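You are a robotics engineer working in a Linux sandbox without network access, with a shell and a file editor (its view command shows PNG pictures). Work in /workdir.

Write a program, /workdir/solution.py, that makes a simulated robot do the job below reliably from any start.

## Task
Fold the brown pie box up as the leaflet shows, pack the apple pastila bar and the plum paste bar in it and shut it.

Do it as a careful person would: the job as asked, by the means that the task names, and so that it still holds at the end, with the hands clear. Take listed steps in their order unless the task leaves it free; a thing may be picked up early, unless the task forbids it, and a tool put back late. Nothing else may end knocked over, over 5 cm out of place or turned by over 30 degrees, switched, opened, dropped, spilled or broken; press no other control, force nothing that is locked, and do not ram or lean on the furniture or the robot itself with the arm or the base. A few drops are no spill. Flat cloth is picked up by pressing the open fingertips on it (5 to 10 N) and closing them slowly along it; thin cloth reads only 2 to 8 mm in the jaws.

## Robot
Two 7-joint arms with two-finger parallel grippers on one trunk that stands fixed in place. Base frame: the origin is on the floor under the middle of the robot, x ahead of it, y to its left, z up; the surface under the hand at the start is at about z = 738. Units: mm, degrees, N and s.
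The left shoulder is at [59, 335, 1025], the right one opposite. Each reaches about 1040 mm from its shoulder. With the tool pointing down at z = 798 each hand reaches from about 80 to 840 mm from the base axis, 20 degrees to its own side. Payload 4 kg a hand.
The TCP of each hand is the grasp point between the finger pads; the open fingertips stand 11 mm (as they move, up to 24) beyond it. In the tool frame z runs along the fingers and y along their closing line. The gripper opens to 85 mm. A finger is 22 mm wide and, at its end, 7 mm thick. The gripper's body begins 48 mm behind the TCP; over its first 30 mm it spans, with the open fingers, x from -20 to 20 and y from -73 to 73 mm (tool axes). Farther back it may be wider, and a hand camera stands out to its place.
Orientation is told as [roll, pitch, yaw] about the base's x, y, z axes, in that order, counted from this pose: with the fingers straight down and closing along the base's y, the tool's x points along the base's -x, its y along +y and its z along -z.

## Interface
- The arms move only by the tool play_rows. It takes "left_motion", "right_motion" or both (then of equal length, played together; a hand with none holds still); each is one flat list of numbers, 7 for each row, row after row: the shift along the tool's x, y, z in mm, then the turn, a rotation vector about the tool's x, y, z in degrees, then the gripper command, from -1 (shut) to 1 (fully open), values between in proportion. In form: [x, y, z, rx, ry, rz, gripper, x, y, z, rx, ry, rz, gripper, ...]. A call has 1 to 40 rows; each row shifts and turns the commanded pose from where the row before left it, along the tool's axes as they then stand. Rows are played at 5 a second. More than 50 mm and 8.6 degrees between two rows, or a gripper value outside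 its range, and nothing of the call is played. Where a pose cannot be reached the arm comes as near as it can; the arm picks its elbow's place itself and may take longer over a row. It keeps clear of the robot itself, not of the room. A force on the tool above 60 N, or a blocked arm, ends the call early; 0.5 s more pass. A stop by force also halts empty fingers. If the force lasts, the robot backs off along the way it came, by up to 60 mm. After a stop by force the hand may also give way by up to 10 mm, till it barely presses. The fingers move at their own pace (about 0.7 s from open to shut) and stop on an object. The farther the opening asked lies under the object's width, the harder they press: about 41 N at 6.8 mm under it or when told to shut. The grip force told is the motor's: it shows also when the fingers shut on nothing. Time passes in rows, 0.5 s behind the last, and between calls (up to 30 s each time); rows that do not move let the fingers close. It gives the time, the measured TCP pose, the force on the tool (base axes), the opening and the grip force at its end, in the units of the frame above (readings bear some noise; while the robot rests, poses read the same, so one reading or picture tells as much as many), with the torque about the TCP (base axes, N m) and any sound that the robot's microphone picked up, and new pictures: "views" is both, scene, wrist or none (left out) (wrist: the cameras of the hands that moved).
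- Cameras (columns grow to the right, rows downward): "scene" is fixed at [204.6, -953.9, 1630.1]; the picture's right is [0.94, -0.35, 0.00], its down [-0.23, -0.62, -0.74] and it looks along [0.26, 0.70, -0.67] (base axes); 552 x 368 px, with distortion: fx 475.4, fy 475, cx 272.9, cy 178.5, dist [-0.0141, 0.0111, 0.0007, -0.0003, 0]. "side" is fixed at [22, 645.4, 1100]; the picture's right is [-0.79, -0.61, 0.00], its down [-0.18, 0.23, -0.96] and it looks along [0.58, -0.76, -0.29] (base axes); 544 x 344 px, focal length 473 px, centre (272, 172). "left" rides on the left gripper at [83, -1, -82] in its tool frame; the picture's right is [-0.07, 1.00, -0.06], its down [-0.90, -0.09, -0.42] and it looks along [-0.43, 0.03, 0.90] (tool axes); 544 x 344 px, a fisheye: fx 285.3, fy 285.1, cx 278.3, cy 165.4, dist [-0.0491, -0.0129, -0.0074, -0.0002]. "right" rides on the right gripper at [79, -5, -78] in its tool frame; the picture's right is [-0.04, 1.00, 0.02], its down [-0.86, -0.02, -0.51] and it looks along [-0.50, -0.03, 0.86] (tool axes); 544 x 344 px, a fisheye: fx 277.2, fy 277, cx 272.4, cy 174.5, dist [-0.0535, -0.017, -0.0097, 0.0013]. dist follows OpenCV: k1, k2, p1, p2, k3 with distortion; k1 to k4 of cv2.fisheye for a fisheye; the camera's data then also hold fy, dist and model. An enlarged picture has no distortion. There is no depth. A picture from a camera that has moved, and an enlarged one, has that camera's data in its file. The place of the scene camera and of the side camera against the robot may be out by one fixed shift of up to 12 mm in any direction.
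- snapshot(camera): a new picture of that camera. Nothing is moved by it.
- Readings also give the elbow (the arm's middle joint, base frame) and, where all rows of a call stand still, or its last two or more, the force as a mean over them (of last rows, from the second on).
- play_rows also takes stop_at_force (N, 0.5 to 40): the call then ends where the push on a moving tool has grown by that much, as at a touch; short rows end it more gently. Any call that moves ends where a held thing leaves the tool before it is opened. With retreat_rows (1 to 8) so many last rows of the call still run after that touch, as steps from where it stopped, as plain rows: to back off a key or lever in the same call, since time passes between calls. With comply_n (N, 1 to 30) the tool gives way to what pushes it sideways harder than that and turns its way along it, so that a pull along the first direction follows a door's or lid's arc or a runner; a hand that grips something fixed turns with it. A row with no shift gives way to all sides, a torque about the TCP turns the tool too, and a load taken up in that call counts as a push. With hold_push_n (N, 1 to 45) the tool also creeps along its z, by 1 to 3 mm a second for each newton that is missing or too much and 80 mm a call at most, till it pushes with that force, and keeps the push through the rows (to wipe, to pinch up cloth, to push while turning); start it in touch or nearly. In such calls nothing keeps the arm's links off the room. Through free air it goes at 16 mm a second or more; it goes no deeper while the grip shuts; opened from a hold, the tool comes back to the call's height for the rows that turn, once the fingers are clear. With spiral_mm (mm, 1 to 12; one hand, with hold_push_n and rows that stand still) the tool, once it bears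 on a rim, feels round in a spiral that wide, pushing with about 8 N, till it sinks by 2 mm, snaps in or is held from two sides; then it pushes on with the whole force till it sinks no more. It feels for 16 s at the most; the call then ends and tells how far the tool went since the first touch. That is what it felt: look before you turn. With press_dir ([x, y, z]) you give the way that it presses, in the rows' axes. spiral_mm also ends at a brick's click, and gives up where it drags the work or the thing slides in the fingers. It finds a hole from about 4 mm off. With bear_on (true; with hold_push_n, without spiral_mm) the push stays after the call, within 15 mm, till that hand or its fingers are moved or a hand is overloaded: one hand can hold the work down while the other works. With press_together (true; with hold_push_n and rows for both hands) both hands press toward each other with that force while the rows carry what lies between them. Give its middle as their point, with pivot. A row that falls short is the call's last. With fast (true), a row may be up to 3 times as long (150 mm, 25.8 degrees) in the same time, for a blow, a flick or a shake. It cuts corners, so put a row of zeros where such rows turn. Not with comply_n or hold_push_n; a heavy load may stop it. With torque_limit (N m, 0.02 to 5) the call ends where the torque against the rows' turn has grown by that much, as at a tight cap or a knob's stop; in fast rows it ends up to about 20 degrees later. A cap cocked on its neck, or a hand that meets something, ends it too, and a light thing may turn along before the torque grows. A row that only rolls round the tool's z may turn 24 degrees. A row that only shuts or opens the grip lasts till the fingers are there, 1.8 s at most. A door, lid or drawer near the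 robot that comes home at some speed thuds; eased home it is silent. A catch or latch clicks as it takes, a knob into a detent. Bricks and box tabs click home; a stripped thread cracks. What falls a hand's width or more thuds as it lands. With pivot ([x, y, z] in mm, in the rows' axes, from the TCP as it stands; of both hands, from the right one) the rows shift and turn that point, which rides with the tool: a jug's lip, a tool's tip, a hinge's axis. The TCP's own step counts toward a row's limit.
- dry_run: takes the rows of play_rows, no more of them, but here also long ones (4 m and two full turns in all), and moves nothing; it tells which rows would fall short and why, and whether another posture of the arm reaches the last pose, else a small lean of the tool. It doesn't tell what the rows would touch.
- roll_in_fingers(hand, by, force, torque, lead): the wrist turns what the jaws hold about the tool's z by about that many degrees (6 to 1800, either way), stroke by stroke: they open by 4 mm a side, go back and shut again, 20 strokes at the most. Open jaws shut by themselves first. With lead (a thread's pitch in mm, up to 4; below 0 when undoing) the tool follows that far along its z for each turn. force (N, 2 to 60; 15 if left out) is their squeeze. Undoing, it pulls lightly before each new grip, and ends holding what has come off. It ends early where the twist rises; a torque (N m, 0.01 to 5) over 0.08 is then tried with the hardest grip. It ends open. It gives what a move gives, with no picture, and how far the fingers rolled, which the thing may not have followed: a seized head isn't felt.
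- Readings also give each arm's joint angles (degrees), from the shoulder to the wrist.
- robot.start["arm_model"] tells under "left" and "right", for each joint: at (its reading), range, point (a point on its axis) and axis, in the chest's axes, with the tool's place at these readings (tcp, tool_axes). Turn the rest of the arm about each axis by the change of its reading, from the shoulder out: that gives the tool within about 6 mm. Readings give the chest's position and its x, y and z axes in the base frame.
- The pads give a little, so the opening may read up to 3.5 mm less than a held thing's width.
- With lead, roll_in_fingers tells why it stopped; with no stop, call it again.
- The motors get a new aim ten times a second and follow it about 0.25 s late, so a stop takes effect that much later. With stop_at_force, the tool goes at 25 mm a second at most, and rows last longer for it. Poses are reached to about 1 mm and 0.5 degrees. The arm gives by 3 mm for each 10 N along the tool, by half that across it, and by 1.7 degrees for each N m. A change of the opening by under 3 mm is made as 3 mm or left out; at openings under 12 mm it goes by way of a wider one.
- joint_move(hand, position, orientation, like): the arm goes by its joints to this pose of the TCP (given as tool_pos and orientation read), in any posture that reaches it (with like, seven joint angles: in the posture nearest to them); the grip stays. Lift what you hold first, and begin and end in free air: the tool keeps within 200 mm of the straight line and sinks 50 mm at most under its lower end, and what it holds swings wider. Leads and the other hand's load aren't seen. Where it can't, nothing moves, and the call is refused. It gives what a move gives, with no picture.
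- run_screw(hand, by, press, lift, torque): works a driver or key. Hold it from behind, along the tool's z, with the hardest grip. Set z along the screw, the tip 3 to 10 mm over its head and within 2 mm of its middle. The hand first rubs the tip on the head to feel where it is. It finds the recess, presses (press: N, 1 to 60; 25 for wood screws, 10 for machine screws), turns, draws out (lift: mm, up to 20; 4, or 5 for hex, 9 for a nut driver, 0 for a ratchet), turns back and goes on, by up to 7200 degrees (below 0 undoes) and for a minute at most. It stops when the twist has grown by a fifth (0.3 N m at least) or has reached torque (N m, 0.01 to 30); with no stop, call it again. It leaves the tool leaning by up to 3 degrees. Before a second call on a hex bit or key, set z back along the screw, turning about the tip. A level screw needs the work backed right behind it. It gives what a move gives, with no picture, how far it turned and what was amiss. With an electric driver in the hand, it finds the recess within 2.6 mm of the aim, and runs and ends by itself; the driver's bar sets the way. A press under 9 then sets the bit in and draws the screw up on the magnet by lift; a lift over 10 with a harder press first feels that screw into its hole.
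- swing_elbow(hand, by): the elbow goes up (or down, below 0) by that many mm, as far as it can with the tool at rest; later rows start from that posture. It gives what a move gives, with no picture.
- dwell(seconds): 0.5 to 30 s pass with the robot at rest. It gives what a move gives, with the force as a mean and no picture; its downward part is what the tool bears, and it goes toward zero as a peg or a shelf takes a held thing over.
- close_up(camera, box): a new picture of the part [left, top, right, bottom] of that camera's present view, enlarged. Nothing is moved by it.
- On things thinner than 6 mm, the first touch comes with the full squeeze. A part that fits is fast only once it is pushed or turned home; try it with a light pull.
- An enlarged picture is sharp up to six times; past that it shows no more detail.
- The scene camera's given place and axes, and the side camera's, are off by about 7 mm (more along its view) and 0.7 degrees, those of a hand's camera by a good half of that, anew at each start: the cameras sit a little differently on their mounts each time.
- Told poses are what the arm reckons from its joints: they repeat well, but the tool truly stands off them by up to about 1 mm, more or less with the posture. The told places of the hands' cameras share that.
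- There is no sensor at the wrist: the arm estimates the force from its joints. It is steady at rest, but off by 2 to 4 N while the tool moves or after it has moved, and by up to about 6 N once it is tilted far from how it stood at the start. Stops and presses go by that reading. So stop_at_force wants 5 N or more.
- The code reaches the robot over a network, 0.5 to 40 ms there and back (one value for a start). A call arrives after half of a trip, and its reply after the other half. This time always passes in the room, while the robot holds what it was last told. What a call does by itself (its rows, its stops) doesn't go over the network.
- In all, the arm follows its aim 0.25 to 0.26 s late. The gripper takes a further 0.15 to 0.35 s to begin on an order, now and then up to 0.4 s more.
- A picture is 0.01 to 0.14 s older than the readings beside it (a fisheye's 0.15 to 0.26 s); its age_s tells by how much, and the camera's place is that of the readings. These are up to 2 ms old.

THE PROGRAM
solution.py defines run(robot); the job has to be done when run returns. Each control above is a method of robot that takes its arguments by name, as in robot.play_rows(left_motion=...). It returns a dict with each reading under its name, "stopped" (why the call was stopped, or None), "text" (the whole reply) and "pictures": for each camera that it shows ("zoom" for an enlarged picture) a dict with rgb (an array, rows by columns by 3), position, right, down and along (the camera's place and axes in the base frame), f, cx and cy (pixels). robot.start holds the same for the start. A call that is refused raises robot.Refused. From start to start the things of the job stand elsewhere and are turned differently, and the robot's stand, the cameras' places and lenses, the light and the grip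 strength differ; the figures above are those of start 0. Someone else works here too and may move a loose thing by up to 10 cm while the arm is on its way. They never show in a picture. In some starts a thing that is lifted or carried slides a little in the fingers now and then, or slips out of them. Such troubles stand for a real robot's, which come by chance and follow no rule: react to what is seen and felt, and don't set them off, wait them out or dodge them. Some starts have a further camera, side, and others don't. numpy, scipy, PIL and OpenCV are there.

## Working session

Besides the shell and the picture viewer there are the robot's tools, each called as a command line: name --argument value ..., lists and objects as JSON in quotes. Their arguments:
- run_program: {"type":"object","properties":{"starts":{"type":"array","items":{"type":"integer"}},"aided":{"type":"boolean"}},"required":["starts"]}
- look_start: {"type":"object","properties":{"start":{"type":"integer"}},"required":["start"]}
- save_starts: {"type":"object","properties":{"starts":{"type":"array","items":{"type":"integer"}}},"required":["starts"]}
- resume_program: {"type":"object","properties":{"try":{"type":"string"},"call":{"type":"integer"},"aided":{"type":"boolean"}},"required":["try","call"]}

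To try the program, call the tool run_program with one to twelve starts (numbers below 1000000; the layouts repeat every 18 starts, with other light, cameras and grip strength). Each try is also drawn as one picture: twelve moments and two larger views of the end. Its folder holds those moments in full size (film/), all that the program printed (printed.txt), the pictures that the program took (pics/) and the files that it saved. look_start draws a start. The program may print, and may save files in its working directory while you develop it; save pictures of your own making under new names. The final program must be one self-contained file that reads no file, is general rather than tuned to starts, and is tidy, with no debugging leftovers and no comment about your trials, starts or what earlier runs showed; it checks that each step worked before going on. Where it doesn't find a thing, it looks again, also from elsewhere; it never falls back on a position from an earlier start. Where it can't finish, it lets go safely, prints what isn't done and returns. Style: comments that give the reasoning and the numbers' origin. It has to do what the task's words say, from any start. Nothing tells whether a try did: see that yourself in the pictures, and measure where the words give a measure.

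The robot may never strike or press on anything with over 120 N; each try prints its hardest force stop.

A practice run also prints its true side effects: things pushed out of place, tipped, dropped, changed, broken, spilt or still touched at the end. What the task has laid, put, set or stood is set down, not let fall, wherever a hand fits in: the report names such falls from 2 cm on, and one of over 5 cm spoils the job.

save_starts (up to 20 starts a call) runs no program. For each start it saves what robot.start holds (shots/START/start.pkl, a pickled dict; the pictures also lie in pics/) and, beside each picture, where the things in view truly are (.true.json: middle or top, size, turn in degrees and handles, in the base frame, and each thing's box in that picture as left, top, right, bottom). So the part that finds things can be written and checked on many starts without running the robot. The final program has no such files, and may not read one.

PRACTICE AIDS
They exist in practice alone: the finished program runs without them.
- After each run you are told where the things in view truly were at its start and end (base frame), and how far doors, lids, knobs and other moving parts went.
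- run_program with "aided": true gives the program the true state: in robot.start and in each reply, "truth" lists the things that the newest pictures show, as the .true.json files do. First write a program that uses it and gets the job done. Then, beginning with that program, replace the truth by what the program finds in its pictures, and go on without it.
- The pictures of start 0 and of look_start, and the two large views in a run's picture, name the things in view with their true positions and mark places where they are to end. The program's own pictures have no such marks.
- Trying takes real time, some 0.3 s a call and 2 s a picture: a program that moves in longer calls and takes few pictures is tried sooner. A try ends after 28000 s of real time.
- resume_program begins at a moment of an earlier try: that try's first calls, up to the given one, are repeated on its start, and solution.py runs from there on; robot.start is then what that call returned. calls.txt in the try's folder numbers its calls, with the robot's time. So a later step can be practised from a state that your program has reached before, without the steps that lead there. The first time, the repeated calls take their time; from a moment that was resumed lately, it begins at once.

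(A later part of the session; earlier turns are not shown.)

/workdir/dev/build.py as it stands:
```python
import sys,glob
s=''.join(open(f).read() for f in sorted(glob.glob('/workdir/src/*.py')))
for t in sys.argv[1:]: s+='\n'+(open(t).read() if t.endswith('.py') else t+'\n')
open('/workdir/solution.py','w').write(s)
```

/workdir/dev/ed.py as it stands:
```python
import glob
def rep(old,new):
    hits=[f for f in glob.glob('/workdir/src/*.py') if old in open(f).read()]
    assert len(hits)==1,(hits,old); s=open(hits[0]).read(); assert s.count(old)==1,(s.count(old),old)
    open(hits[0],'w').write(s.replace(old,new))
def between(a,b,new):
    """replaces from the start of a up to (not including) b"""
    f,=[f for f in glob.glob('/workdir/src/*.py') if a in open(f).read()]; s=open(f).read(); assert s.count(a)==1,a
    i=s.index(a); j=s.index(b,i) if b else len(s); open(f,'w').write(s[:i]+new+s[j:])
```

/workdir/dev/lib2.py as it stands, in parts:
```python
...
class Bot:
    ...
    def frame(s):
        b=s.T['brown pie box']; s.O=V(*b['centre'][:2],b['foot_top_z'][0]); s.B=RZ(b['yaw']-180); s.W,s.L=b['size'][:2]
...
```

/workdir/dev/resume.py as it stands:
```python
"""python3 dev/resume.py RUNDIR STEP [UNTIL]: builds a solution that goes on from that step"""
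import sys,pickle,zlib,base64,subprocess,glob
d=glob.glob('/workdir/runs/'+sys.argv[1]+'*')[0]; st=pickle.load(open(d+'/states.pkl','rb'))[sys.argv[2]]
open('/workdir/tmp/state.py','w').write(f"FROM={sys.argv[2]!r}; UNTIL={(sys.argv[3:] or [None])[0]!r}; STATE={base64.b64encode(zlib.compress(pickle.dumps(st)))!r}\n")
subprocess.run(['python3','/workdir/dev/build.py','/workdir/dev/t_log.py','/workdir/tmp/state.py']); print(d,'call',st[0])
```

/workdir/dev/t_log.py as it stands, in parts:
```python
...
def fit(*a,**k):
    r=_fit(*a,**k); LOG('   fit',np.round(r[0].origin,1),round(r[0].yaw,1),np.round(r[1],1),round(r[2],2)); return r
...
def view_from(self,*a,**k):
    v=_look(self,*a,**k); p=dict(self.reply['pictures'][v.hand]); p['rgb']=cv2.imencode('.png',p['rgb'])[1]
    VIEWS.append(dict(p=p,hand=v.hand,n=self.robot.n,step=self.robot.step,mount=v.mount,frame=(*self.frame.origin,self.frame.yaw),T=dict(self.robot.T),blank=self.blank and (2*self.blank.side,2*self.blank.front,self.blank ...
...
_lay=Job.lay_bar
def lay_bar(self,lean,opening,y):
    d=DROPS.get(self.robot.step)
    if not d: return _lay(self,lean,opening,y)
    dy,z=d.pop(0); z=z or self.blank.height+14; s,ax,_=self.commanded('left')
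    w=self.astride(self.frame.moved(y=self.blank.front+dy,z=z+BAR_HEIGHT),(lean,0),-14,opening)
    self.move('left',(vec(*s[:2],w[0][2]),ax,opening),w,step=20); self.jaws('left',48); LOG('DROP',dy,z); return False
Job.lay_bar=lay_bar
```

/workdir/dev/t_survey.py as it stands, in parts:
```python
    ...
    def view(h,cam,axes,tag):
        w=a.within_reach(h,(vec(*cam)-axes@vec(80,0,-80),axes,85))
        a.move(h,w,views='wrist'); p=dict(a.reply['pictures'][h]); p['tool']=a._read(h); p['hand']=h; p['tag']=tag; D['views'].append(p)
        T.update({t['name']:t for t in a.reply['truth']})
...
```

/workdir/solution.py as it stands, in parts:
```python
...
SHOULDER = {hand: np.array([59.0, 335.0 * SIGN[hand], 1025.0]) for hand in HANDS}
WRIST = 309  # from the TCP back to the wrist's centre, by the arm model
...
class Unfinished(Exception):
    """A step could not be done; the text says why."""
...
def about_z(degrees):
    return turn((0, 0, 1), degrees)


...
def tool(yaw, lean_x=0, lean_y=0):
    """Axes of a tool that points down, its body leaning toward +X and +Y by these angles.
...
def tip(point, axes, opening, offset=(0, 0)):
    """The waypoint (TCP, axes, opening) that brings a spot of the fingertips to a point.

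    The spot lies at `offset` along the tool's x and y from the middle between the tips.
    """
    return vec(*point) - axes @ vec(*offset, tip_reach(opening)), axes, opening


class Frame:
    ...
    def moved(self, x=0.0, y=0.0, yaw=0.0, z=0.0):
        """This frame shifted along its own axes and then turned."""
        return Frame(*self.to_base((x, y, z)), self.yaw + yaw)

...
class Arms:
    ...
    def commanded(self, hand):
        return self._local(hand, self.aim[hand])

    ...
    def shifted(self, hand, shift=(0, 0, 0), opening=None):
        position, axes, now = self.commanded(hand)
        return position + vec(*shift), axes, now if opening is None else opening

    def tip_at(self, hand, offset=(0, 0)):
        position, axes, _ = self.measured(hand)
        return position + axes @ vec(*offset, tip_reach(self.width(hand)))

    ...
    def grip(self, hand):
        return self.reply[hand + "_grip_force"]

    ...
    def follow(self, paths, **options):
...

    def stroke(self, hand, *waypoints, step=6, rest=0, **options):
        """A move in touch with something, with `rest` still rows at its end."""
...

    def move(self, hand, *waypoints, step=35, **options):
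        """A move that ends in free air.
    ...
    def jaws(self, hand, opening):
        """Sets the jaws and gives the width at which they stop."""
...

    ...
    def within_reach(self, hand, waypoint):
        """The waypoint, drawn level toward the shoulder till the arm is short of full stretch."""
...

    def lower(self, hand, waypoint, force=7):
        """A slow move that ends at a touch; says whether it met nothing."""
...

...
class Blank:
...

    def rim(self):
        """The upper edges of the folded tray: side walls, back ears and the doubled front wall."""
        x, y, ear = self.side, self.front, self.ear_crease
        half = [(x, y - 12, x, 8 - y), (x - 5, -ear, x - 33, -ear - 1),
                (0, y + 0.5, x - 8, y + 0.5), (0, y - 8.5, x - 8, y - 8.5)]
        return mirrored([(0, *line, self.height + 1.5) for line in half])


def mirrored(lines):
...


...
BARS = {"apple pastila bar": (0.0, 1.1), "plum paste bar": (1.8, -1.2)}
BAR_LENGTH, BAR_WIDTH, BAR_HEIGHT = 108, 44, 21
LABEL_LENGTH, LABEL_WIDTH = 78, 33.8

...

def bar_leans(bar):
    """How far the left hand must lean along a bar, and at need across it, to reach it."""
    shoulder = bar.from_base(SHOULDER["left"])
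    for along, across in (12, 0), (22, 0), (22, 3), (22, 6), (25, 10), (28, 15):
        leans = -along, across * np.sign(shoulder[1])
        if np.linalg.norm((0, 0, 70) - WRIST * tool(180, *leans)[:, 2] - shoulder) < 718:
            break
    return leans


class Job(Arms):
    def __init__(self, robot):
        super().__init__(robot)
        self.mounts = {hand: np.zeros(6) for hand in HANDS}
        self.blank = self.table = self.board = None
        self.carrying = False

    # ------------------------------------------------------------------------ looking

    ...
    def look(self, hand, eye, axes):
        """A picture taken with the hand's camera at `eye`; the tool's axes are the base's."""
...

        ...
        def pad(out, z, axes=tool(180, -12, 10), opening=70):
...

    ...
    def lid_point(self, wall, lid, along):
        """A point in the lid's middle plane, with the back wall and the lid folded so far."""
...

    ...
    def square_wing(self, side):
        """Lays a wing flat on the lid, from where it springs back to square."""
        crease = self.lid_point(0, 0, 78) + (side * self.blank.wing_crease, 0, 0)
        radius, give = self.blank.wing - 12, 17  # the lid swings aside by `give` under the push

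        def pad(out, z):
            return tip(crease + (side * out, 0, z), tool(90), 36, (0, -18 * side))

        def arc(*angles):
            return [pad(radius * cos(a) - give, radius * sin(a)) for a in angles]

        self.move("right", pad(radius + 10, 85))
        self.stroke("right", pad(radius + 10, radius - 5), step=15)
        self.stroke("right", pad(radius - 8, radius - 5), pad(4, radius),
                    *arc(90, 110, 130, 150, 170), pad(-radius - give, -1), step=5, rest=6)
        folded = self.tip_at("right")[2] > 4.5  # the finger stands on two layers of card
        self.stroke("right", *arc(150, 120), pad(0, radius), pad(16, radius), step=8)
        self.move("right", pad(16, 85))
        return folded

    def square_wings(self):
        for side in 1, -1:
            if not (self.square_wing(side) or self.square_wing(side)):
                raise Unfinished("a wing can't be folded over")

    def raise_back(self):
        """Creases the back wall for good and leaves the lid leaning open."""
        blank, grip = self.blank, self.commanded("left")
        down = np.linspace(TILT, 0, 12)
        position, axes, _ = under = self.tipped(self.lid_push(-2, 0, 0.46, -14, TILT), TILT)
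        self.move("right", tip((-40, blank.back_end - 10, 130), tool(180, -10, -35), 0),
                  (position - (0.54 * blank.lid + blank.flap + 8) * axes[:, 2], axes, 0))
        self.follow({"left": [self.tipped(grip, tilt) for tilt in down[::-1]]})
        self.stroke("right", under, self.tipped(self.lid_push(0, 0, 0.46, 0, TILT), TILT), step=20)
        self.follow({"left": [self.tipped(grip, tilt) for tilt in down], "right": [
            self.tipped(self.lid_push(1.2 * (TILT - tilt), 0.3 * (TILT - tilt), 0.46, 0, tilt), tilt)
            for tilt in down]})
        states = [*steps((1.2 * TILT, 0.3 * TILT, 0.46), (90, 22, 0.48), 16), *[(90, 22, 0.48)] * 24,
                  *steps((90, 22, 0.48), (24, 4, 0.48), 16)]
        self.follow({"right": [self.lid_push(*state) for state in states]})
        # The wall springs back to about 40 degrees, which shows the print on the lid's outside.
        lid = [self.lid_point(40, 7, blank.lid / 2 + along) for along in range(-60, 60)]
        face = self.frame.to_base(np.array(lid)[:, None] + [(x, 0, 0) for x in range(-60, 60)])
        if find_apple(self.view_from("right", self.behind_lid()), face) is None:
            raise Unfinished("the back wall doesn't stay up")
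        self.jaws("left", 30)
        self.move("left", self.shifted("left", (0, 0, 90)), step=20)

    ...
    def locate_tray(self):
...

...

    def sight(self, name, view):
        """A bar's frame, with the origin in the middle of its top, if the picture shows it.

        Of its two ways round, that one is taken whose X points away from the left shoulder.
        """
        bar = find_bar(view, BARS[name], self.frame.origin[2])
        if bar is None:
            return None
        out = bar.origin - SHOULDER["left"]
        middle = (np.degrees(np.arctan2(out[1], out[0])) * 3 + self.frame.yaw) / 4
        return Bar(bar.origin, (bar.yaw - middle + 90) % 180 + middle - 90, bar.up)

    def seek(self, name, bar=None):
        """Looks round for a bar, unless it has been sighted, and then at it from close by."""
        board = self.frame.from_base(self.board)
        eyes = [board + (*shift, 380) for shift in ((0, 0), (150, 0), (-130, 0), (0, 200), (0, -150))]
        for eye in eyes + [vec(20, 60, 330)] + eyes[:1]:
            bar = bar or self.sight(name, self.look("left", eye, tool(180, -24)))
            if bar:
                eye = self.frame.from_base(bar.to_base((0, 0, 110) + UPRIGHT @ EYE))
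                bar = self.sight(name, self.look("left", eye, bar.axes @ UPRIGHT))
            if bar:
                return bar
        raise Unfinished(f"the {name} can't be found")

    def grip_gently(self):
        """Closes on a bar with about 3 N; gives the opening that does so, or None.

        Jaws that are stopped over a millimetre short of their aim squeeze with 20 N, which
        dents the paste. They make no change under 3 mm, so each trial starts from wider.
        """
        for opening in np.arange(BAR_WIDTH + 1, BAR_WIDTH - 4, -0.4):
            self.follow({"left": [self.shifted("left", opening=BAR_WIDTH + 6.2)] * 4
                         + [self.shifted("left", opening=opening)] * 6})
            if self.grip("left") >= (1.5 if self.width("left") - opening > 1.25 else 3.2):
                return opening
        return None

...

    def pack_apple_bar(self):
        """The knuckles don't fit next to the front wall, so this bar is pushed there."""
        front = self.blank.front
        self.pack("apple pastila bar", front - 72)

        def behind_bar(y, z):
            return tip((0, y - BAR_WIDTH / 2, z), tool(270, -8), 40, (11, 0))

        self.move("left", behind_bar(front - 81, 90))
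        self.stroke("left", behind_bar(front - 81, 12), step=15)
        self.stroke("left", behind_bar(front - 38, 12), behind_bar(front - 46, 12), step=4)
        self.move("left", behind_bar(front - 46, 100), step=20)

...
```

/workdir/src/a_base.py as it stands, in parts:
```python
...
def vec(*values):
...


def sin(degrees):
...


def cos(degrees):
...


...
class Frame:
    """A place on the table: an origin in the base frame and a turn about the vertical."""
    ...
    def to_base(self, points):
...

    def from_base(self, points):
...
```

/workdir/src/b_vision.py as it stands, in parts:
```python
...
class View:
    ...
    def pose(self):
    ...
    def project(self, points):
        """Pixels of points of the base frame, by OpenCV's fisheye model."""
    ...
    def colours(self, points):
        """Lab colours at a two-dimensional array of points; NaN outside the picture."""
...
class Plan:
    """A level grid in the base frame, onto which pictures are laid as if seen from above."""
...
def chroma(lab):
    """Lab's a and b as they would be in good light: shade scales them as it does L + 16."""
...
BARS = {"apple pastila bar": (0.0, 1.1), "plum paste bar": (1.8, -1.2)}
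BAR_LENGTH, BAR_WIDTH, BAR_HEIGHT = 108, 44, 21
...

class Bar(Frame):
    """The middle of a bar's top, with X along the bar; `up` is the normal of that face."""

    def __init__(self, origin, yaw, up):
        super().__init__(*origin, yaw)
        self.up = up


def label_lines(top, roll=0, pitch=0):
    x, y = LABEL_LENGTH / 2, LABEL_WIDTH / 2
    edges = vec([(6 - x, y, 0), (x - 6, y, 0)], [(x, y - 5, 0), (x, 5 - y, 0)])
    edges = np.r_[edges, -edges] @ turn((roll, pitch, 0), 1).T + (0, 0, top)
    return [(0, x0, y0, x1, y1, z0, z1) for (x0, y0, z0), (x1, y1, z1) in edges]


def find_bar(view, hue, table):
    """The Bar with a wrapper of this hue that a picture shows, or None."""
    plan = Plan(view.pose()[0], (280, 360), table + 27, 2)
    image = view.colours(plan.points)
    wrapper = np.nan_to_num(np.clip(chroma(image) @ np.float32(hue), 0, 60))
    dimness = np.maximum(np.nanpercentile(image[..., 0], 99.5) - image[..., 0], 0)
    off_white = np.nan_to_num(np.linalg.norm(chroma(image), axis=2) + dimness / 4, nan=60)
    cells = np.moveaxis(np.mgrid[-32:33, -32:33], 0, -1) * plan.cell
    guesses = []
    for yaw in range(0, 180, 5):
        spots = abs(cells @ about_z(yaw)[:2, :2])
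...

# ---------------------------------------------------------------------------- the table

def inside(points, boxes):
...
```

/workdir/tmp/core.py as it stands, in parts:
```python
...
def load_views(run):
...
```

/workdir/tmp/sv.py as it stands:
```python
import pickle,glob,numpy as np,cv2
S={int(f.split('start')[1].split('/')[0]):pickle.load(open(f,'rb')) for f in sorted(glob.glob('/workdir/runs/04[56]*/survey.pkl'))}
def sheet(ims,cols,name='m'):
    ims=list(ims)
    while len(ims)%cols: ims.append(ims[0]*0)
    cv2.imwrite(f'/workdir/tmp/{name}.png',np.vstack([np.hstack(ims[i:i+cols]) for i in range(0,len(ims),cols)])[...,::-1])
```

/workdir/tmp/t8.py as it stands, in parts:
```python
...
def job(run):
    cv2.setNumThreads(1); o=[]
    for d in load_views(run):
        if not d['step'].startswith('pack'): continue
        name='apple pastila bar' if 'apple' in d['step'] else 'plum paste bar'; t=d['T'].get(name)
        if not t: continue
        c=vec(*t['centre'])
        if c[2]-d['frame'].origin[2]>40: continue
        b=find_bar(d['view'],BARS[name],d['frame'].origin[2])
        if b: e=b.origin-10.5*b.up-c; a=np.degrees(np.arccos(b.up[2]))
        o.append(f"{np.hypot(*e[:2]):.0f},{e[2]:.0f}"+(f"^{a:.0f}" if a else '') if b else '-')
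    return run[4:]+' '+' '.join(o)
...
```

```bash
cd /workdir; d=$(ls -d runs/* | tail -1); echo $d; awk '/DROP/,0' $d/log.txt | grep -vE '^   fit|grip_gently|locate' | cut -c1-150 | head -70
```

```text
runs/066_start14
DROP 35 70.79207080963731
184 pack+14 | l p[-1 108 80] e[0 0 0] F[2 -1 -1] g48.4/0 |
185 pack+15 | l p[-1 109 150] e[0 1 0] F[1 -2 1] g48.4/0 |
187 seek+8 | l p[2 108 118] e[1 0 0] F[1 -1 -1] g85.2/0 |
188 pick_bar+5 | l p[-2 107 46] e[-0 0 -1] F[2 -2 0] g56.4/0 | wt=87 brown[0 -9 2 1 0]
189 lower+2 | l p[-1 106 22] e[0 -1 5] F[1 0 1] g56.4/0 |
190 pack+14 | l p[-2 107 20] e[-1 0 0] F[1 -1 1] g48.4/0 |
191 pack+15 | l p[-1 106 91] e[-0 -0 0] F[2 -1 -0] g48.4/0 |
193 seek+8 | l p[3 119 119] e[0 -0 0] F[2 -1 -0] g85.2/0 | brown[-0 1 2 0 0]
194 pick_bar+5 | l p[-2 119 47] e[-1 0 -1] F[2 -2 -2] g56.4/0 |
195 lower+2 | l p[-0 119 21] e[1 0 4] F[0 -1 0] g56.4/0 |
196 pack+14 | l p[0 119 20] e[0 0 0] F[0 -2 -0] g48.4/0 |
197 pack+15 | l p[0 119 90] e[0 -0 -0] F[2 -1 0] g48.4/0 |
199 seek+8 | l p[2 120 119] e[-0 0 0] F[2 -1 -1] g85.2/0 |
200 pick_bar+5 | l p[-1 118 48] e[0 -1 0] F[1 -2 -0] g56.4/0 |
201 lower+2 | l p[-1 118 21] e[0 -0 4] F[2 -2 -1] g56.4/0 |
202 pack+14 | l p[-0 118 20] e[0 -0 0] F[2 -1 -1] g48.0/0 |
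203 pack+15 | l p[-0 118 90] e[0 -1 1] F[2 -1 0] g48.0/0 |
205 seek+8 | l p[1 121 118] e[0 0 -0] F[2 -2 0] g85.2/0 |
206 pick_bar+5 | l p[-3 120 48] e[-1 0 0] F[2 -1 -0] g56.1/0 |
207 lower+2 | l p[-1 120 20] e[2 -0 3] F[0 -0 5] g56.7/1 |
208 pick_bar+13 | l p[-0 119 18] e[2 -1 3] F[1 -1 4] g48.0/0 |
209 lower+2 | l p[-1 119 18] e[1 -1 12] F[1 -2 0] g47.7/0 |
217 lay_bar+5 | l p[-2 120 76] e[-2 92 -1] F[2 -1 -1] g42.5/0 | apple[-0 120 11 -0 0] stopped in row 4 (left hand): the held thing left the tool; the 
218 lay_bar+5 | l p[0 28 78] e[0 0 0] F[2 -1 -0] g42.5/0 |
219 lay_bar+5 | l p[0 28 79] e[0 -0 0] F[2 -1 -0] g48.4/0 |
DROP -45 70.79207080963731
220 pack+14 | l p[0 28 79] e[0 -0 0] F[2 -1 -0] g48.4/0 |
221 pack+15 | l p[-0 28 149] e[-0 0 0] F[1 -2 -1] g48.4/0 |
223 seek+8 | l p[1 123 118] e[0 -0 -1] F[2 -1 -1] g85.2/0 | brown[-0 1 2 -0 0]
224 pick_bar+5 | l p[-2 122 47] e[0 -0 0] F[2 0 -1] g56.4/0 |
225 lower+2 | l p[-2 122 20] e[0 -1 2] F[1 -0 3] g56.4/1 |
226 pick_bar+13 | l p[-2 121 18] e[0 -1 2] F[1 -2 2] g48.0/1 |
227 lower+2 | l p[-2 121 18] e[0 -2 11] F[2 -1 2] g47.7/0 |
235 lay_bar+20 | l p[0 1 77] e[0 -1 -1] F[3 -2 -2] g44.0/18 | apple[2 2 70 1 0]
236 lay_bar+27 | l p[1 1 26] e[0 0 0] F[1 -3 -2] g44.0/18 | apple[3 2 20 -0 1]
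237 lower+2 | l p[0 2 20] e[0 0 10] F[0 -2 0] g44.0/18 | apple[2 2 14 -0 0]
238 pack+14 | l p[0 2 21] e[0 0 0] F[1 -2 -0] g48.4/0 |
239 pack+15 | l p[1 2 91] e[0 1 -0] F[1 -2 -0] g48.4/0 |
241 pack_apple_bar+8 | l p[0 -41 89] e[0 0 -1] F[2 -1 -2] g40.0/0 | brown[0 1 2 0 0]
242 pack_apple_bar+9 | l p[0 -41 12] e[0 -0 0] F[2 -1 -0] g40.0/0 |
243 pack_apple_bar+10 | l p[1 -5 13] e[1 1 1] F[2 -2 0] g40.0/0 | brown[0 4 2 0 0] apple[3 36 14 -1 0]
244 pack_apple_bar+11 | l p[-0 -6 100] e[-0 0 0] F[2 -1 -1] g40.0/0 |
== pack_plum_bar
246 seek+5 | l p[-162 338 264] e[-0 -1 -1] F[1 -2 1] g85.2/0 | brown[-0 0 2 0 0]
247 seek+8 | l p[-25 248 129] e[-0 1 -1] F[2 -2 0] g85.2/0 |
248 pick_bar+5 | l p[-28 248 57] e[-0 0 0] F[1 -1 -1] g56.4/0 |
249 lower+2 | l p[-28 248 28] e[0 0 1] F[2 -1 -0] g56.4/0 |
250 pick_bar+13 | l p[-28 248 26] e[0 0 1] F[1 -1 -0] g47.1/0 |
251 lower+2 | l p[-28 248 16] e[0 1 1] F[2 -2 -0] g47.1/0 |
260 lay_bar+5 | l p[0 179 47] e[0 0 0] F[3 -0 -2] g43.7/5 | plum [0 179 51 0 0]
261 lay_bar+5 | l p[0 179 48] e[0 0 0] F[3 -1 -1] g48.4/0 | plum [0 179 11 0 0]
DROP 105 40
262 pack+14 | l p[0 178 48] e[0 -0 0] F[3 -0 -1] g48.4/0 |
263 pack+15 | l p[0 178 118] e[0 -1 0] F[3 -1 0] g48.4/0 |
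265 seek+8 | l p[3 178 118] e[0 -0 -1] F[2 -1 -0] g85.2/0 |
266 pick_bar+5 | l p[0 178 48] e[-0 0 1] F[2 -1 -1] g56.4/0 |
267 lower+2 | l p[1 178 19] e[0 -0 1] F[1 -2 -1] g56.4/0 |
268 pick_bar+13 | l p[1 178 17] e[0 -0 1] F[1 -2 -1] g47.1/0 |
269 lower+2 | l p[2 177 14] e[1 -1 7] F[3 -3 2] g47.1/0 |
279 lay_bar+5 | l p[-0 5 78] e[-0 -1 -0] F[2 -1 -2] g43.7/5 | plum [-1 5 73 0 0]
280 lay_bar+5 | l p[-0 5 78] e[-0 0 0] F[2 -1 -0] g48.4/0 | plum [-0 -18 25 0 90]
DROP -68 70.79207080963731
281 pack+14 | l p[-0 5 78] e[-0 0 0] F[2 -1 -0] g48.4/0 |
282 pack+15 | l p[-0 5 148] e[-0 0 -0] F[2 -1 -1] g48.4/0 |
284 seek+5 | l p[-161 340 265] e[1 0 1] F[1 -2 -1] g85.2/0 |
285 seek+5 | l p[-11 340 264] e[0 1 -0] F[2 -2 -1] g85.2/0 |
286 seek+5 | l p[-292 339 265] e[-0 -1 0] F[2 -3 -1] g85.2/0 |
287 seek+5 | l p[-162 539 264] e[-0 -0 -0] F[2 -2 -0] g85.2/0 |
288 seek+5 | l p[-162 190 265] e[-1 0 1] F[2 -1 1] g85.2/0 |
```

```bash
cd /workdir/tmp; python3 - <<'EOF'
from core import *
V=[v for v in load_views('066') if v['n']>=283]; ims=[]
v=V[0]; lab=v['view'].lab
for name in BARS: 
    w=np.clip(chroma(lab)@np.float32(BARS[name]),0,100)*2.55; ims.append(np.dstack([w]*3).astype(np.uint8))
sheet([v['p']['rgb']]+ims,3)
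# wrapper response on bars vs. background over runs
for f in sorted(glob.glob('/workdir/runs/059*/views.pkl')):
    d=[x for x in load_views(f.split('/')[-2]) if x['step']=='shut'][0]; o=[]
    for name in BARS:
        t=d['T'][name]; F=Frame(*t['centre'],t['yaw']); pts=F.to_base([[(x,y,10.5) for x in(-47,47)] for y in(-10,0,10)])
        w=chroma(d['view'].colours(pts))@np.float32(BARS[name]); P=Plan(d['frame'].origin,(200,300),d['frame'].origin[2]+24,2); W=cv2.blur(np.nan_to_num(chroma(d['view'].colours(P.points))@np.float32(BARS[name])),(7,7))
        far=(abs(F.from_base(P.points))[...,:2]>(70,38)).any(2); o.append(f'{np.median(w):.0f}/{W[far].max():.0f}')
    print(*o,end=' | ')
EOF
```

```text
76/48 100/19 | 75/42 117/37 | 67/45 119/34 | 70/39 102/12 | 60/38 102/23 | 64/42 72/3 | 66/53 102/19 | 73/46 125/41 | 71/50 94/50 | 64/45 114/37 | 
```

View /workdir/tmp/m.png

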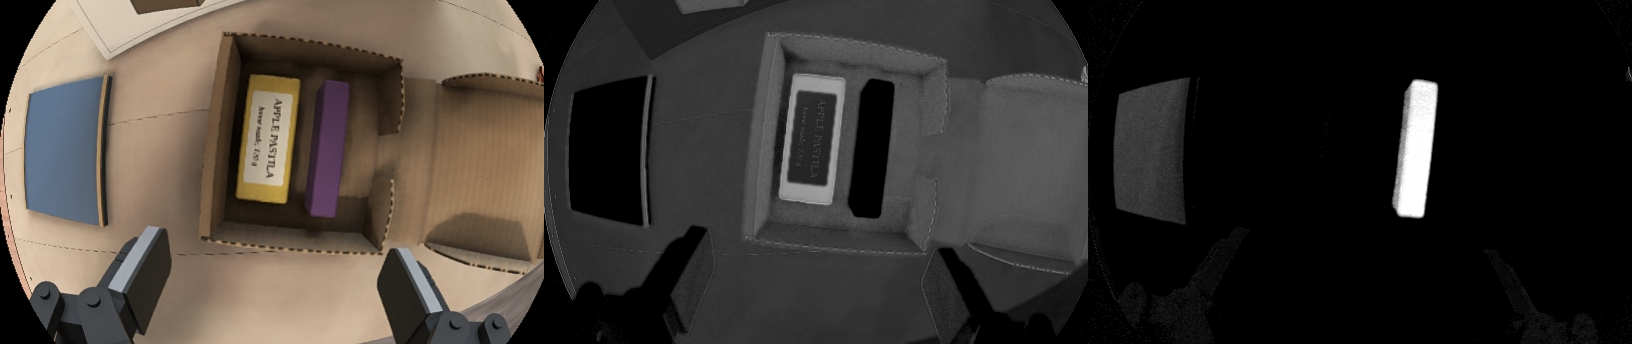

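```bash
cd /workdir; PYTHONPATH=dev python3 - <<'EOF'
from ed import *
between('class Bar(Frame):','def label_lines','''class Bar(Frame):
    """The middle of a bar's upper face, with X along the bar; `up` is that face's normal."""

    def __init__(self, origin, yaw, up=(0, 0, 1), width=BAR_WIDTH):
        super().__init__(*origin, yaw)
        self.up, self.width, self.height = vec(*up), width, BAR_WIDTH + BAR_HEIGHT - width


''')
rep('''def find_bar(view, hue, table):
    """The Bar with a wrapper of this hue that a picture shows, or None."""
''','''def find_label(view, hue, table):
    """The Bar with a wrapper of this hue whose label a picture shows, or None."""
''')
rep('''# ---------------------------------------------------------------------------- the table
''','''def find_wrapper(view, hue, table):
    """The Bar of this hue by its outline alone, as when it lies on another face; or None."""
    plan = Plan(view.pose()[0], (280, 360), table + 27, 1)
    wrapper = cv2.blur(np.nan_to_num(chroma(view.colours(plan.points)) @ np.float32(hue)), (4, 4))
    blobs, _ = ndimage.label(wrapper > 54)
    ways = vec(cos(np.arange(0, 360, 15)), sin(np.arange(0, 360, 15)))
    block = np.mgrid[-0.5:0.5:5j, -0.5:0.5:2j, -1:0:2j].reshape(3, -1).T
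    fits = []
    for blob in np.flatnonzero(abs(np.bincount(blobs.ravel()) - 5500) < 4000):  # mm2
        points = plan.points[blobs == blob]
        middle = points.mean(0)
        along = np.linalg.eigh(np.cov(points[:, :2].T))[1][:, 1]
        outline = (view.project(points) @ ways).max(0)

        def misses(values, width):
            """By how many pixels the bar would reach past the outline, in 24 directions."""
            bar = Bar(values[:3], values[3], width=width)
            corners = bar.to_base(block * (BAR_LENGTH, bar.width, bar.height))
            return (view.project(corners) @ ways).max(0) - outline

        for width in BAR_WIDTH, BAR_HEIGHT:
            result = least_squares(misses, (*middle, np.degrees(np.arctan2(*along[::-1]))),
                                   args=(width,))
            bar = Bar(result.x[:3], result.x[3], width=width)
            if -10 < bar.origin[2] - bar.height - table < 30:
                fits.append((np.sqrt(np.mean(result.fun ** 2)), bar))
    error, bar = min(fits, key=lambda entry: entry[0], default=(0, None))
    return bar if error < 1.5 else None


# ---------------------------------------------------------------------------- the table
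''')
EOF
cd tmp; sed -e 's/find_bar/find_wrapper/; s/10.5\*b.up/b.height\/2*b.up/; s/a=np.degrees(np.arccos(b.up\[2\]))/a=44-b.width/' t8.py > t9.py; time python3 t9.py 066 061 059
```

```text
start14 - - - - - - - - - - - - - - - - - - - 2,-13 8,-10 9,-17 1,-7 2,-6 - - 2,-9 4,-12^23 - - - - - - -
start14 - - - - 2,-13 7,-11 9,-15 1,-7 1,-6 - 5,-10 - - - - - 4,-15 - -
start10 - 11,-18 4,-11 4,-8 2,-0 15,-16 2,-12 2,-8 2,-5 -
start11 - - - - 1,-3 13,-11 2,-2 2,-1 1,-2 2,-10
start12 - - - - 1,-2 13,-14 - 1,-3 1,-4 1,-9
start13 - - 3,-15 3,-11 0,-7 17,-15 3,-14 2,-8 2,-7 -
start14 - - - - 2,-13 7,-11 8,-15 1,-6 1,-6 -
start15 - - - - 1,-6 18,-17 - 2,-10 2,-7 -
start16 - - - - 1,-11 14,-11 3,-13 1,-7 1,-6 -
start17 - - 4,-11 4,-9 1,-4 4,-2 2,-5 2,-3 3,-2 1,-11
start19 - - 6,-14 5,-11 1,-7 - 7,-20 4,-10 2,-8 -
start8 - - - - 1,-10 5,-4 1,-5 1,-2 1,-2 2,-13
real	0m4.671s
user	0m6.904s
sys	0m1.256s
```

```bash
cd /workdir/tmp; cat > t10.py <<'EOF'
from core import *
ways = vec(cos(np.arange(0, 360, 15)), sin(np.arange(0, 360, 15)))
block = np.mgrid[-0.5:0.5:5j, -0.5:0.5:2j, -.5:.5:2j].reshape(3, -1).T
for run in '066','059_start10','059_start13','059_start8':
  o=[]
  for d in load_views(run):
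    if not d['step'].startswith('pack'): continue
    if run=='066' and d['n']<264: continue
    name='apple pastila bar' if 'apple' in d['step'] else 'plum paste bar'; t=d['T'].get(name); view=d['view']; table=d['frame'].origin[2]
    plan = Plan(view.pose()[0], (280, 360), table + 27, 1)
    wrapper = cv2.blur(np.nan_to_num(chroma(view.colours(plan.points)) @ np.float32(BARS[name])), (3, 3))
    m=wrapper>54; blobs,_=ndimage.label(ndimage.binary_dilation(m,iterations=8)); blobs*=m
    near=np.linalg.norm((plan.points-t['centre'])[...,:2],axis=2)<60
    c=np.bincount(blobs[near&m]); 
    if not len(c): continue
    pts=plan.points[blobs==c.argmax()]; out=(view.project(pts)@ways).max(0); size=vec(108,44,21) if t['tilt']<45 else vec(108,21,44)
    def mis(v):
        F=Frame(*v[:4]); r=v[4]; ball=r*np.c_[ways.T,np.zeros(24)]@view.pose()[1].T
        P=(F.to_base(block*(size-2*r))[:,None]+ball).reshape(-1,3)
        return (view.project(P)@ways).max(0)-out
    r=least_squares(mis,(*t['centre'],t['yaw'],2)); e=r.x[:3]-t['centre']
    o.append(f"{name[0]}{len(pts)} e{np.hypot(*e[:2]):.0f},{e[2]:.0f} r{r.x[4]:.1f} rms{np.sqrt(np.mean(r.fun**2)):.1f}")
  print(run,*o,sep=' | ')
EOF
python3 t10.py
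```

```text
066 | p2177 e0,-3 r4.4 rms0.3 | p1669 e2,-2 r4.4 rms0.3 | p1581 e1,-1 r3.9 rms0.3 | p2910 e2,4 r6.7 rms0.8 | p40 e2725,-2601 r10.5 rms0.4 | p2728 e3,-4 r10.5 rms1.9 | p3410 e9,2 r10.5 rms0.9 | p2985 e1,9 r9.0 rms0.7 | p51 e1744,-1666 r10.5 rms0.8
059_start10 | a1208 e200,-169 r-0.1 rms2.8 | a2396 e6,-5 r3.0 rms0.2 | a1884 e1,-1 r3.9 rms0.3 | a1904 e1,1 r4.2 rms0.5 | a5304 e2,2 r3.5 rms0.4 | a2413 e2,12 r4.9 rms0.5 | p2425 e3,3 r4.9 rms0.4 | p2211 e0,4 r4.7 rms0.1 | p2077 e1,1 r3.8 rms0.5 | p2077 e1,3 r4.4 rms0.6 | p4698 e2,-0 r3.9 rms0.5 | p1722 e2,-3 r4.5 rms0.3
059_start13 | a1562 e210,-262 r-3.8 rms2.9 | a2108 e4,-4 r4.7 rms0.3 | a1753 e1,-3 r5.1 rms0.3 | a1758 e1,-1 r4.9 rms0.4 | a4285 e1,0 r3.1 rms0.3 | a2063 e0,7 r5.3 rms0.3 | p3324 e3,-3 r3.7 rms0.4 | p2003 e1,4 r5.2 rms0.2 | p2055 e0,2 r4.8 rms0.3 | p2059 e0,2 r4.6 rms0.3 | p3883 e1,-0 r4.0 rms0.5 | p1659 e0,1 r5.6 rms0.3
059_start8 | a2359 e9,-6 r4.8 rms0.3 | a1368 e1,-6 r6.6 rms0.4 | a1512 e2,-5 r4.1 rms0.3 | a1568 e2,-2 r3.7 rms0.4 | a4733 e1,1 r3.9 rms0.4 | a1900 e1,-0 r3.5 rms0.3 | p3561 e1,3 r2.5 rms0.2 | p2595 e1,8 r4.3 rms0.2 | p2396 e2,5 r3.9 rms0.2 | p2344 e1,3 r3.6 rms0.2 | p4932 e1,1 r3.6 rms0.4 | p1939 e2,-2 r4.4 rms0.3
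```

```bash
cd /workdir; PYTHONPATH=dev python3 - <<'EOF'
from ed import *
between('def find_wrapper(view','# ---------------------------------------------------------------------------- the table','''def find_wrapper(view, hue, table):
    """The Bar of this hue by its outline alone, as when it lies on another face; or None."""
    plan = Plan(view.pose()[0], (280, 360), table + 27, 1)
    colour = np.nan_to_num(chroma(view.colours(plan.points)) @ np.float32(hue))
    wrapper = cv2.blur(colour, (3, 3)) > 54
    blobs = ndimage.label(ndimage.binary_dilation(wrapper, iterations=8))[0] * wrapper
    ways = vec(cos(np.arange(0, 360, 15)), sin(np.arange(0, 360, 15)))
    block = np.mgrid[-0.5:0.5:5j, -0.5:0.5:2j, -0.5:0.5:2j].reshape(3, -1).T
    rounding = BAR_ROUNDING * (view.pose()[1][:, :2] @ ways).T

    def reach(points):
        """How far points reach in the picture, in each of 24 directions."""
        return (view.project(points.reshape(-1, 3)) @ ways).max(0)

    def misses(values, width, outline):
        bar = Bar(values[:3], values[3], width=width)
        core = block * (vec(BAR_LENGTH, bar.width, bar.height) - 2 * BAR_ROUNDING)
        return reach(bar.to_base(core - (0, 0, bar.height / 2))[:, None] + rounding) - outline

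    fits = []
    for blob in np.flatnonzero(abs(np.bincount(blobs.ravel()) - 5000) < 3800):  # areas in mm2
        points = plan.points[blobs == blob]
        along = np.linalg.eigh(np.cov(points[:, :2].T))[1][:, 1]
        guess = *points.mean(0), np.degrees(np.arctan2(along[1], along[0]))
        for width in BAR_WIDTH, BAR_HEIGHT:
            result = least_squares(misses, guess, args=(width, reach(points)))
            bar = Bar(result.x[:3], result.x[3], width=width)
            if -12 < bar.origin[2] - bar.height - table < 30:
                fits.append((np.sqrt(np.mean(result.fun ** 2)), bar))
    pixels, bar = min(fits, key=lambda entry: entry[0], default=(0, None))
    return bar if pixels < 1.2 else None


''')
rep('BAR_LENGTH, BAR_WIDTH, BAR_HEIGHT = 108, 44, 21\n','BAR_LENGTH, BAR_WIDTH, BAR_HEIGHT, BAR_ROUNDING = 108, 44, 21, 4.2\n')
between('def bar_leans(bar):','class Job(Arms):','')
between('    def sight(self, name, view):','    def seek(','''    def sight(self, name, view):
        """The Bar of that name, if the picture shows it.

        Of its two ways round, that one is taken whose X points away from the left shoulder.
        """
        clues = view, BARS[name], self.frame.origin[2]
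        bar = find_label(*clues) or find_wrapper(*clues)
        if bar is None:
            return None
        out = bar.origin - SHOULDER["left"]
        middle = (np.degrees(np.arctan2(out[1], out[0])) * 3 + self.frame.yaw) / 4
        return Bar(bar.origin, (bar.yaw - middle + 90) % 180 + middle - 90, bar.up, bar.width)

''')
between('    def grip_gently(self):','    def pack_apple_bar','''    def leans(self, bar):
        """How far the left hand must lean along a bar, and at need across it, to get at it."""
        x, y, _ = self.frame.from_base(bar.origin) - (0, self.blank.front - 3, 0)
        if abs(x) < self.blank.side + 20 and abs(y) < 62:  # the knuckles would meet the front wall
            return -12, 18 * np.sign(y * cos(bar.yaw - self.frame.yaw))
        shoulder = bar.from_base(SHOULDER["left"])
        for along, across in (12, 0), (22, 0), (22, 3), (22, 6), (25, 10), (28, 15):
            leans = -along, across * np.sign(shoulder[1])
            if np.linalg.norm((0, 0, 70) - WRIST * tool(180, *leans)[:, 2] - shoulder) < 718:
                break
        return leans

    def astride(self, place, leans, rise, opening):
        """The jaws across a bar whose top is at `place`, their tips `rise` over it."""
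        axes = about_z(place.yaw - self.frame.yaw) @ tool(180, *leans)
        point = self.frame.from_base(place.origin) + (0, 0, rise)
        return tip(point, axes, BAR_WIDTH)[0], axes, opening

    def grip_gently(self, width):
        """Closes on a bar with 3 to 5 N; gives the opening that does so, or None.

        Jaws that are stopped well over a millimetre short of their aim squeeze with 20 N, which
        dents the paste. They make no change under 3 mm, so each step starts from wider.
        """
        for opening in np.arange(width + 1, width - 4, -0.4):
            self.follow({"left": [self.shifted("left", opening=width + 6.2)] * 4
                         + [self.shifted("left", opening=opening)] * 6})
            if self.grip("left") >= (1.5 if self.width("left") - opening > 1.25 else 3.2):
                return opening
        return None

    def level_bar(self, bar):
        """Draws a fallen bar that leans on something downhill, till it lies flat."""
        def at(way, rise):
            place = bar.moved(y=way * np.sign(bar.up @ bar.axes[:, 1]))
            return self.astride(place, self.leans(bar), rise, bar.width + 20)

        self.move("left", at(-4, 60), at(-4, 15))
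        if self.lower("left", at(-4, -11)):
            self.lower("left", at(38, -11))
        self.move("left", self.shifted("left", (0, 0, 60)), step=15)

    def pick_bar(self, name, bar, leans):
        """Grips a bar if it still lies there; gives the opening that holds it, or None."""
        def at(rise, play):
            return self.astride(place, leans, rise, bar.width + play)

        place = bar
        place = self.sight(name, self.view_from("left", at(70, 12), at(25, 12)))
        if not (place and place.near(bar, 8, 4)):
            return None
        # Only the thin fingertips fit beside the other bar with room to spare. They centre
        # the bar before the fingers go deeper.
        if not self.lower("left", at(-4.5, 12)):
            return None
        if leans[1]:
            # Jaws that lean across the bar meet only its edges. They swing upright while
            # they draw it to where they can stand so.
            self.lower("left", at(-11, 8))
            place = place.moved(y=np.clip(WRIST * sin(leans[1]), -40, 40))
            leans = leans[0], 0
            self.stroke("left", at(-11, 8), step=4)
        self.jaws("left", bar.width + 3)
        self.lower("left", at(-14, 3))
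        return self.grip_gently(bar.width)

    def lay_bar(self, bar, lean, opening, y):
        """Carries the gripped bar low over the front wall; says whether it was set down."""
        def at(y, z):
            """The bar across the tray's middle line, with its underside at the height z."""
            return self.astride(self.frame.moved(y=y, z=z + bar.height), (lean, 0), -14, opening)

        def raised(z):
            return vec(*start[:2], at(0, z)[0][2]), axes, opening

        def held():
            return self.grip("left") > 1

        start, axes, _ = self.commanded("left")
        before_wall, low, high = self.blank.front + 50, 40, self.blank.height + 14
        if start[1] > before_wall + 20:
            way = [raised(low), at(before_wall, low), at(before_wall - 15, high)]
        else:
            way = [raised(high)]
        view = self.view_from("left", *way, at(y, high), step=20)
        if not held():
            return False
        if fit([view], self.blank.rim, self.frame, spans=(4, 2.5))[2] < 0.45:
            self.locate_tray()  # it has been moved
            self.move("left", at(y, high), step=20)
        # The bar may have slid down in the jaws, and then meets the floor early.
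        self.stroke("left", at(y, 19), step=12)
        self.lower("left", at(y, 3.5), 5)
        return held()

    def lies_well(self, bar, y):
        """Whether a bar lies level across the tray, from Y = y on, and out of the wings' way."""
        spot = self.frame.from_base(bar.origin)
        return (abs(spot[0]) < max(4, self.blank.wing_crease - 7 - BAR_LENGTH / 2)
                and y - 7 < spot[1] < self.blank.front and abs(spot[2] - 3 - bar.height) < 9
                and abs(sin(bar.yaw - self.frame.yaw)) < sin(7) and bar.up[2] > cos(12))

    def pack(self, name, y):
        """Lays a bar across the tray at Y = y. One that slips out is sought and taken anew."""
        self.locate_tray()
        bar = None
        for _ in range(8):
            bar = self.seek(name, bar)
            if abs(bar.up @ bar.axes[:, 1]) > sin(12):
                self.level_bar(bar)
                continue
            leans = self.leans(bar)
            opening = self.pick_bar(name, bar, leans)
            self.carrying = opening is not None
            slipped = self.carrying and not self.lay_bar(bar, leans[0], opening, y)
            self.carrying = False
            self.jaws("left", max(bar.width + 4, self.opening["left"]))
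            self.move("left", self.within_reach("left", self.shifted("left", (0, 0, 70))), step=15)
            bar = self.sight(name, self.locate_tray())
            if bar and not slipped and self.lies_well(bar, y):
                return
        raise Unfinished(f"the {name} can't be laid in the box")

''')
rep('''        folded = self.tip_at("right")[2] > 4.5  # the finger stands on two layers of card
''','')
rep('''        self.move("right", pad(16, 85))
        return folded
''','''        self.move("right", pad(16, 85))
''')
between('    def square_wings(self):','    def raise_back','''    def square_wings(self):
        """Folds both wings till their upper edges are seen to stand over their creases."""
        for x in 0, -25:
            for side in 1, -1:
                self.square_wing(side)
            eye = self.lid_point(0, 0, 70) + (x, 0, 240)
            view = self.look("right", eye, self.frame.axes @ tool(180, -18))
            if fit([view], self.blank.wing_edges, self.frame, spans=(8, 4, 2.5))[2] > 0.6:
                return
        raise Unfinished("the wings don't stand up")

''')
rep('''    def rim(self):''','''    def wing_edges(self):
        """The upper edges of wings that stand upright on the flat lid."""
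        x, hinge = self.wing_crease - 2, -self.front - self.height
        return mirrored([(0, x, hinge - 62, x, hinge - self.lid + 28, self.wing + 1.5)])

    def rim(self):''')
s=open('dev/t_log.py').read()
s=s.replace('def lay_bar(self,lean,opening,y)','def lay_bar(self,bar,lean,opening,y)').replace('_lay(self,lean,','_lay(self,bar,lean,').replace("z+BAR_HEIGHT","z+bar.height").replace("jaws('left',48)","jaws('left',bar.width+4)")
open('dev/t_log.py','w').write(s)
EOF
python3 dev/resume.py 059_start14 square_wings; echo "DROPS={'pack_apple_bar':[(35,0),(-45,0)],'pack_plum_bar':[(112,40),(-68,0)]}" >> solution.py
```

```text
/workdir/runs/059_start14 call 148
```

resume_program --try "059_start14" --call 148 --aided true

```text
start 14: the program ran to its end; ended at 924 s after 164 calls; force stops 0; side effects: pastila was dropped, not set down; apple pastila bar was let fall 6 cm into its place; plum paste bar was let fall 5 cm into its place; picture: runs/067_start14/film.png
truly, at the start (base frame, mm): brown pie box middle [465.0, -145.0, 733.0], turned -177.0 degrees; apple pastila bar middle [591.0, 164.0, 751.0], turned 170.0 degrees; brown pie box inside top [465.0, -147.0, 734.0], turned -177.0 degrees; plum paste bar middle [569.0, 105.0, 751.0], turned 171.0 degrees; brown pie box left back ear middle [577.0, -238.0, 733.0], turned to 0.0 degrees (shut 90.0, open 0.0); brown pie box back wall middle [471.0, -247.0, 733.0], turned to -0.0 degrees (shut 90.0, open 0.0); sweets board middle [576.0, 145.0, 737.0], turned 81.0 degrees; brown pie box left lid wing middle [572.0, -341.0, 733.0], turned to 0.0 degrees (shut 90.0, open 0.0); brown pie box left side middle [572.0, -139.0, 733.0], turned to -0.0 degrees (shut 90.0, open 0.0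); brown pie box lid middle [476.0, -343.0, 733.0], turned to 0.0 degrees (shut 90.0, open 0.0); brown pie box right back ear middle [364.0, -250.0, 733.0], turned to 0.0 degrees (shut 90.0, open 0.0); brown pie box right lid wing middle [381.0, -351.0, 733.0], turned to 0.0 degrees (shut 90.0, open 0.0); brown pie box inner wall middle [456.0, 19.0, 733.0], turned to 0.0 degrees (shut 90.0, open 0.0); brown pie box right side middle [358.0, -151.0, 733.0], turned to -0.0 degrees (shut 90.0, open 0.0); brown pie box lid flap middle [481.0, -434.0, 733.0], turned to 0.0 degrees (shut 90.0, open 0.0); brown pie box left front ear middle [566.0, -40.0, 733.0], turned to -0.0 degrees (shut 90.0, open 0.0)
truly, at the end (base frame, mm): brown pie box middle [540.0, -130.0, 733.0], turned 166.0 degrees; apple pastila bar middle [551.0, -98.0, 745.0], turned 167.0 degrees; brown pie box inside top [540.0, -132.0, 734.0], turned 166.0 degrees; plum paste bar middle [535.0, -155.0, 756.0], turned 166.0 degrees; orange t-shirt middle [526.0, -639.0, 763.0], its own corners (two of the hem, then the upper outer ends) [[527.0, -719.0, 733.0], [522.0, -646.0, 732.0], [627.0, -595.0, 732.0], [447.0, -690.0, 732.0]], the middle of its top edge [553.0, -557.0, 736.0], 21% lying open; brown pie box back wall middle [523.0, -201.0, 761.0], turned to 89.3 degrees (shut 90.0, open 0.0); brown pie box right back ear middle [476.0, -186.0, 761.0], turned to 89.6 degrees (shut 90.0, open 0.0); sweets board middle [576.0, 145.0, 737.0], turned 81.0 degrees; brown pie box left back ear middle [572.0, -210.0, 761.0], turned to 89.6 degrees (shut 90.0, open 0.0); brown pie box lid middle [539.0, -136.0, 789.0], turned to 90.8 degrees (shut 90.0, open 0.0)
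truly, parts that move: brown pie box left back ear turns from 90 (shut) to 0 (open) degrees: 0 at the start, -78.3 to 149.5 on the way, 89.6 at the end; brown pie box back wall turns from 90 (shut) to 0 (open) degrees: -0 at the start, -1.7 to 90.5 on the way, 89.3 at the end; brown pie box left lid wing turns from 90 (shut) to 0 (open) degrees: 0 at the start, 0 to 172 on the way, 94.1 at the end; brown pie box left side turns from 90 (shut) to 0 (open) degrees: -0 at the start, -0 to 161.2 on the way, 89.2 at the end; brown pie box lid turns from 90 (shut) to 0 (open) degrees: 0 at the start, -1.5 to 90.8 on the way, 90.8 at the end; brown pie box right back ear turns from 90 (shut) to 0 (open) degrees: 0 at the start, -78.9 to 150.5 on the way, 89.6 at the end; brown pie box right lid wing turns from 90 (shut) to 0 (open) degrees: 0 at the start, -0.2 to 172 on the way, 94.2 at the end; brown pie box inner wall turns from 90 (shut) to 0 (open) degrees: 0 at the start, 0 to 124.1 on the way, 92 at the end
gap 0.5; ns89 fs89 nfe90 ffe90 nbe87 fbe87 fw90 wt89 iw92 nw94 fwg94 flap54; bw41 lid6; bw89 lid91 flap89; DONE
```

```bash
cd /workdir; d=$(ls -d runs/* | tail -1); echo $d; grep -A1 'square_wings+' $d/log.txt | grep fit; awk '/DROP/,/== shut/' $d/log.txt | grep -vE '^   fit|grip_gently|locate|pack\+1[45] .*\|$|seek|pack_apple_bar\+' | sed 's/ | l / /; s/ e\[[^]]*\]//' | cut -c1-120 | head -64
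```

```text
runs/067_start14
   fit [ 540.9 -130.6  730.6] -14.1 [] 1.0
DROP 35 70.79207080963731
190 pick_bar+6 p[-22 295 57] F[3 -0 0] g56.1/0 |
191 lower+2 p[-23 294 27] F[1 -0 -1] g56.1/0 |
192 pick_bar+20 p[-23 294 26] F[0 -1 -1] g46.8/0 |
193 lower+2 p[-23 294 15] F[1 -1 -0] g46.8/0 |
201 lay_bar+5 p[-3 27 78] F[2 -1 -2] g44.0/18 | apple[-1 29 82 -0 0]
202 lay_bar+5 p[-3 27 79] F[2 -1 -1] g48.4/0 | apple[-1 29 14 -0 0]
DROP -45 70.79207080963731
207 pick_bar+6 p[-4 26 50] F[1 -2 0] g56.4/0 |
208 lower+2 p[-3 28 20] F[1 -2 -1] g56.4/0 |
209 lower+2 p[-3 27 15] F[-0 -3 2] g52.4/0 |
210 pick_bar+19 p[-3 -12 13] F[3 -1 0] g52.4/0 | brown[-0 -4 2 -0 0] apple[-2 -7 14 -0 0]
211 pick_bar+20 p[-3 -12 12] F[3 -0 0] g47.1/0 | apple[-2 -10 14 -0 0]
212 lower+2 p[-4 -12 9] F[3 -1 -1] g47.1/0 |
220 lay_bar+18 p[-0 2 78] F[2 -1 -2] g44.0/18 | apple[1 3 82 -0 0]
222 lay_bar+23 p[-1 0 77] F[1 -1 -1] g44.0/18 | brown[-2 1 2 -1 0] apple[-0 1 81 0 0]
223 lay_bar+25 p[-0 1 27] F[1 -1 -0] g44.0/17 | apple[1 2 31 0 0]
224 lower+2 p[0 1 11] F[2 -2 -1] g44.0/18 | apple[2 2 16 0 0]
225 pack+14 p[-0 1 12] F[2 -1 -0] g48.4/0 | apple[1 2 14 0 0]
== pack_plum_bar
235 pick_bar+6 p[-28 236 57] F[1 -2 0] g56.1/0 |
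236 lower+2 p[-29 236 27] F[1 -2 1] g56.1/0 |
237 pick_bar+20 p[-29 236 26] F[1 -2 1] g47.1/0 |
238 lower+2 p[-29 236 16] F[2 -1 0] g47.1/0 |
247 lay_bar+5 p[-1 185 47] F[2 -0 -3] g43.7/4 | plum [1 186 51 -0 0]
248 lay_bar+5 p[-1 185 48] F[2 -0 -1] g48.4/0 | plum [0 176 17 2 17]
DROP 112 40
253 level_bar+6 p[-2 174 46] F[1 -1 -0] g64.5/0 |
254 lower+2 p[-1 174 20] F[2 -2 -0] g64.5/0 |
255 lower+2 p[-0 132 21] F[1 -0 -0] g64.5/0 | plum [1 144 11 7 0]
256 level_bar+9 p[-1 133 81] F[1 -2 -0] g64.5/0 |
258 pick_bar+6 p[0 141 48] F[1 -0 -1] g56.4/0 |
259 lower+2 p[0 142 18] F[1 -2 0] g56.4/0 |
260 pick_bar+20 p[0 142 16] F[1 -2 0] g47.1/0 |
261 lower+2 p[0 143 6] F[2 -1 -1] g47.1/0 |
271 lay_bar+5 p[-0 5 77] F[2 -2 -2] g43.7/4 | plum [1 6 82 -0 0]
272 lay_bar+5 p[-0 5 78] F[2 -2 -1] g48.4/0 | plum [1 -20 25 1 90]
DROP -68 70.79207080963731
277 pick_bar+6 p[1 -21 71] F[2 -2 0] g32.9/0 |
278 lower+2 p[1 -21 41] F[3 -2 -0] g32.9/0 |
279 pick_bar+20 p[1 -21 41] F[3 -2 0] g23.6/0 |
280 lower+2 p[1 -21 31] F[2 -1 -0] g23.6/0 |
289 lay_bar+18 p[1 -28 99] F[2 -2 -1] g20.8/6 | plum [2 -27 93 1 90]
290 lay_bar+25 p[1 -26 46] F[2 -1 -0] g20.8/6 | plum [1 -25 41 -0 90]
291 lower+2 p[0 -26 30] F[2 -2 -1] g20.8/6 | plum [1 -25 25 -0 90]
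== shut
```

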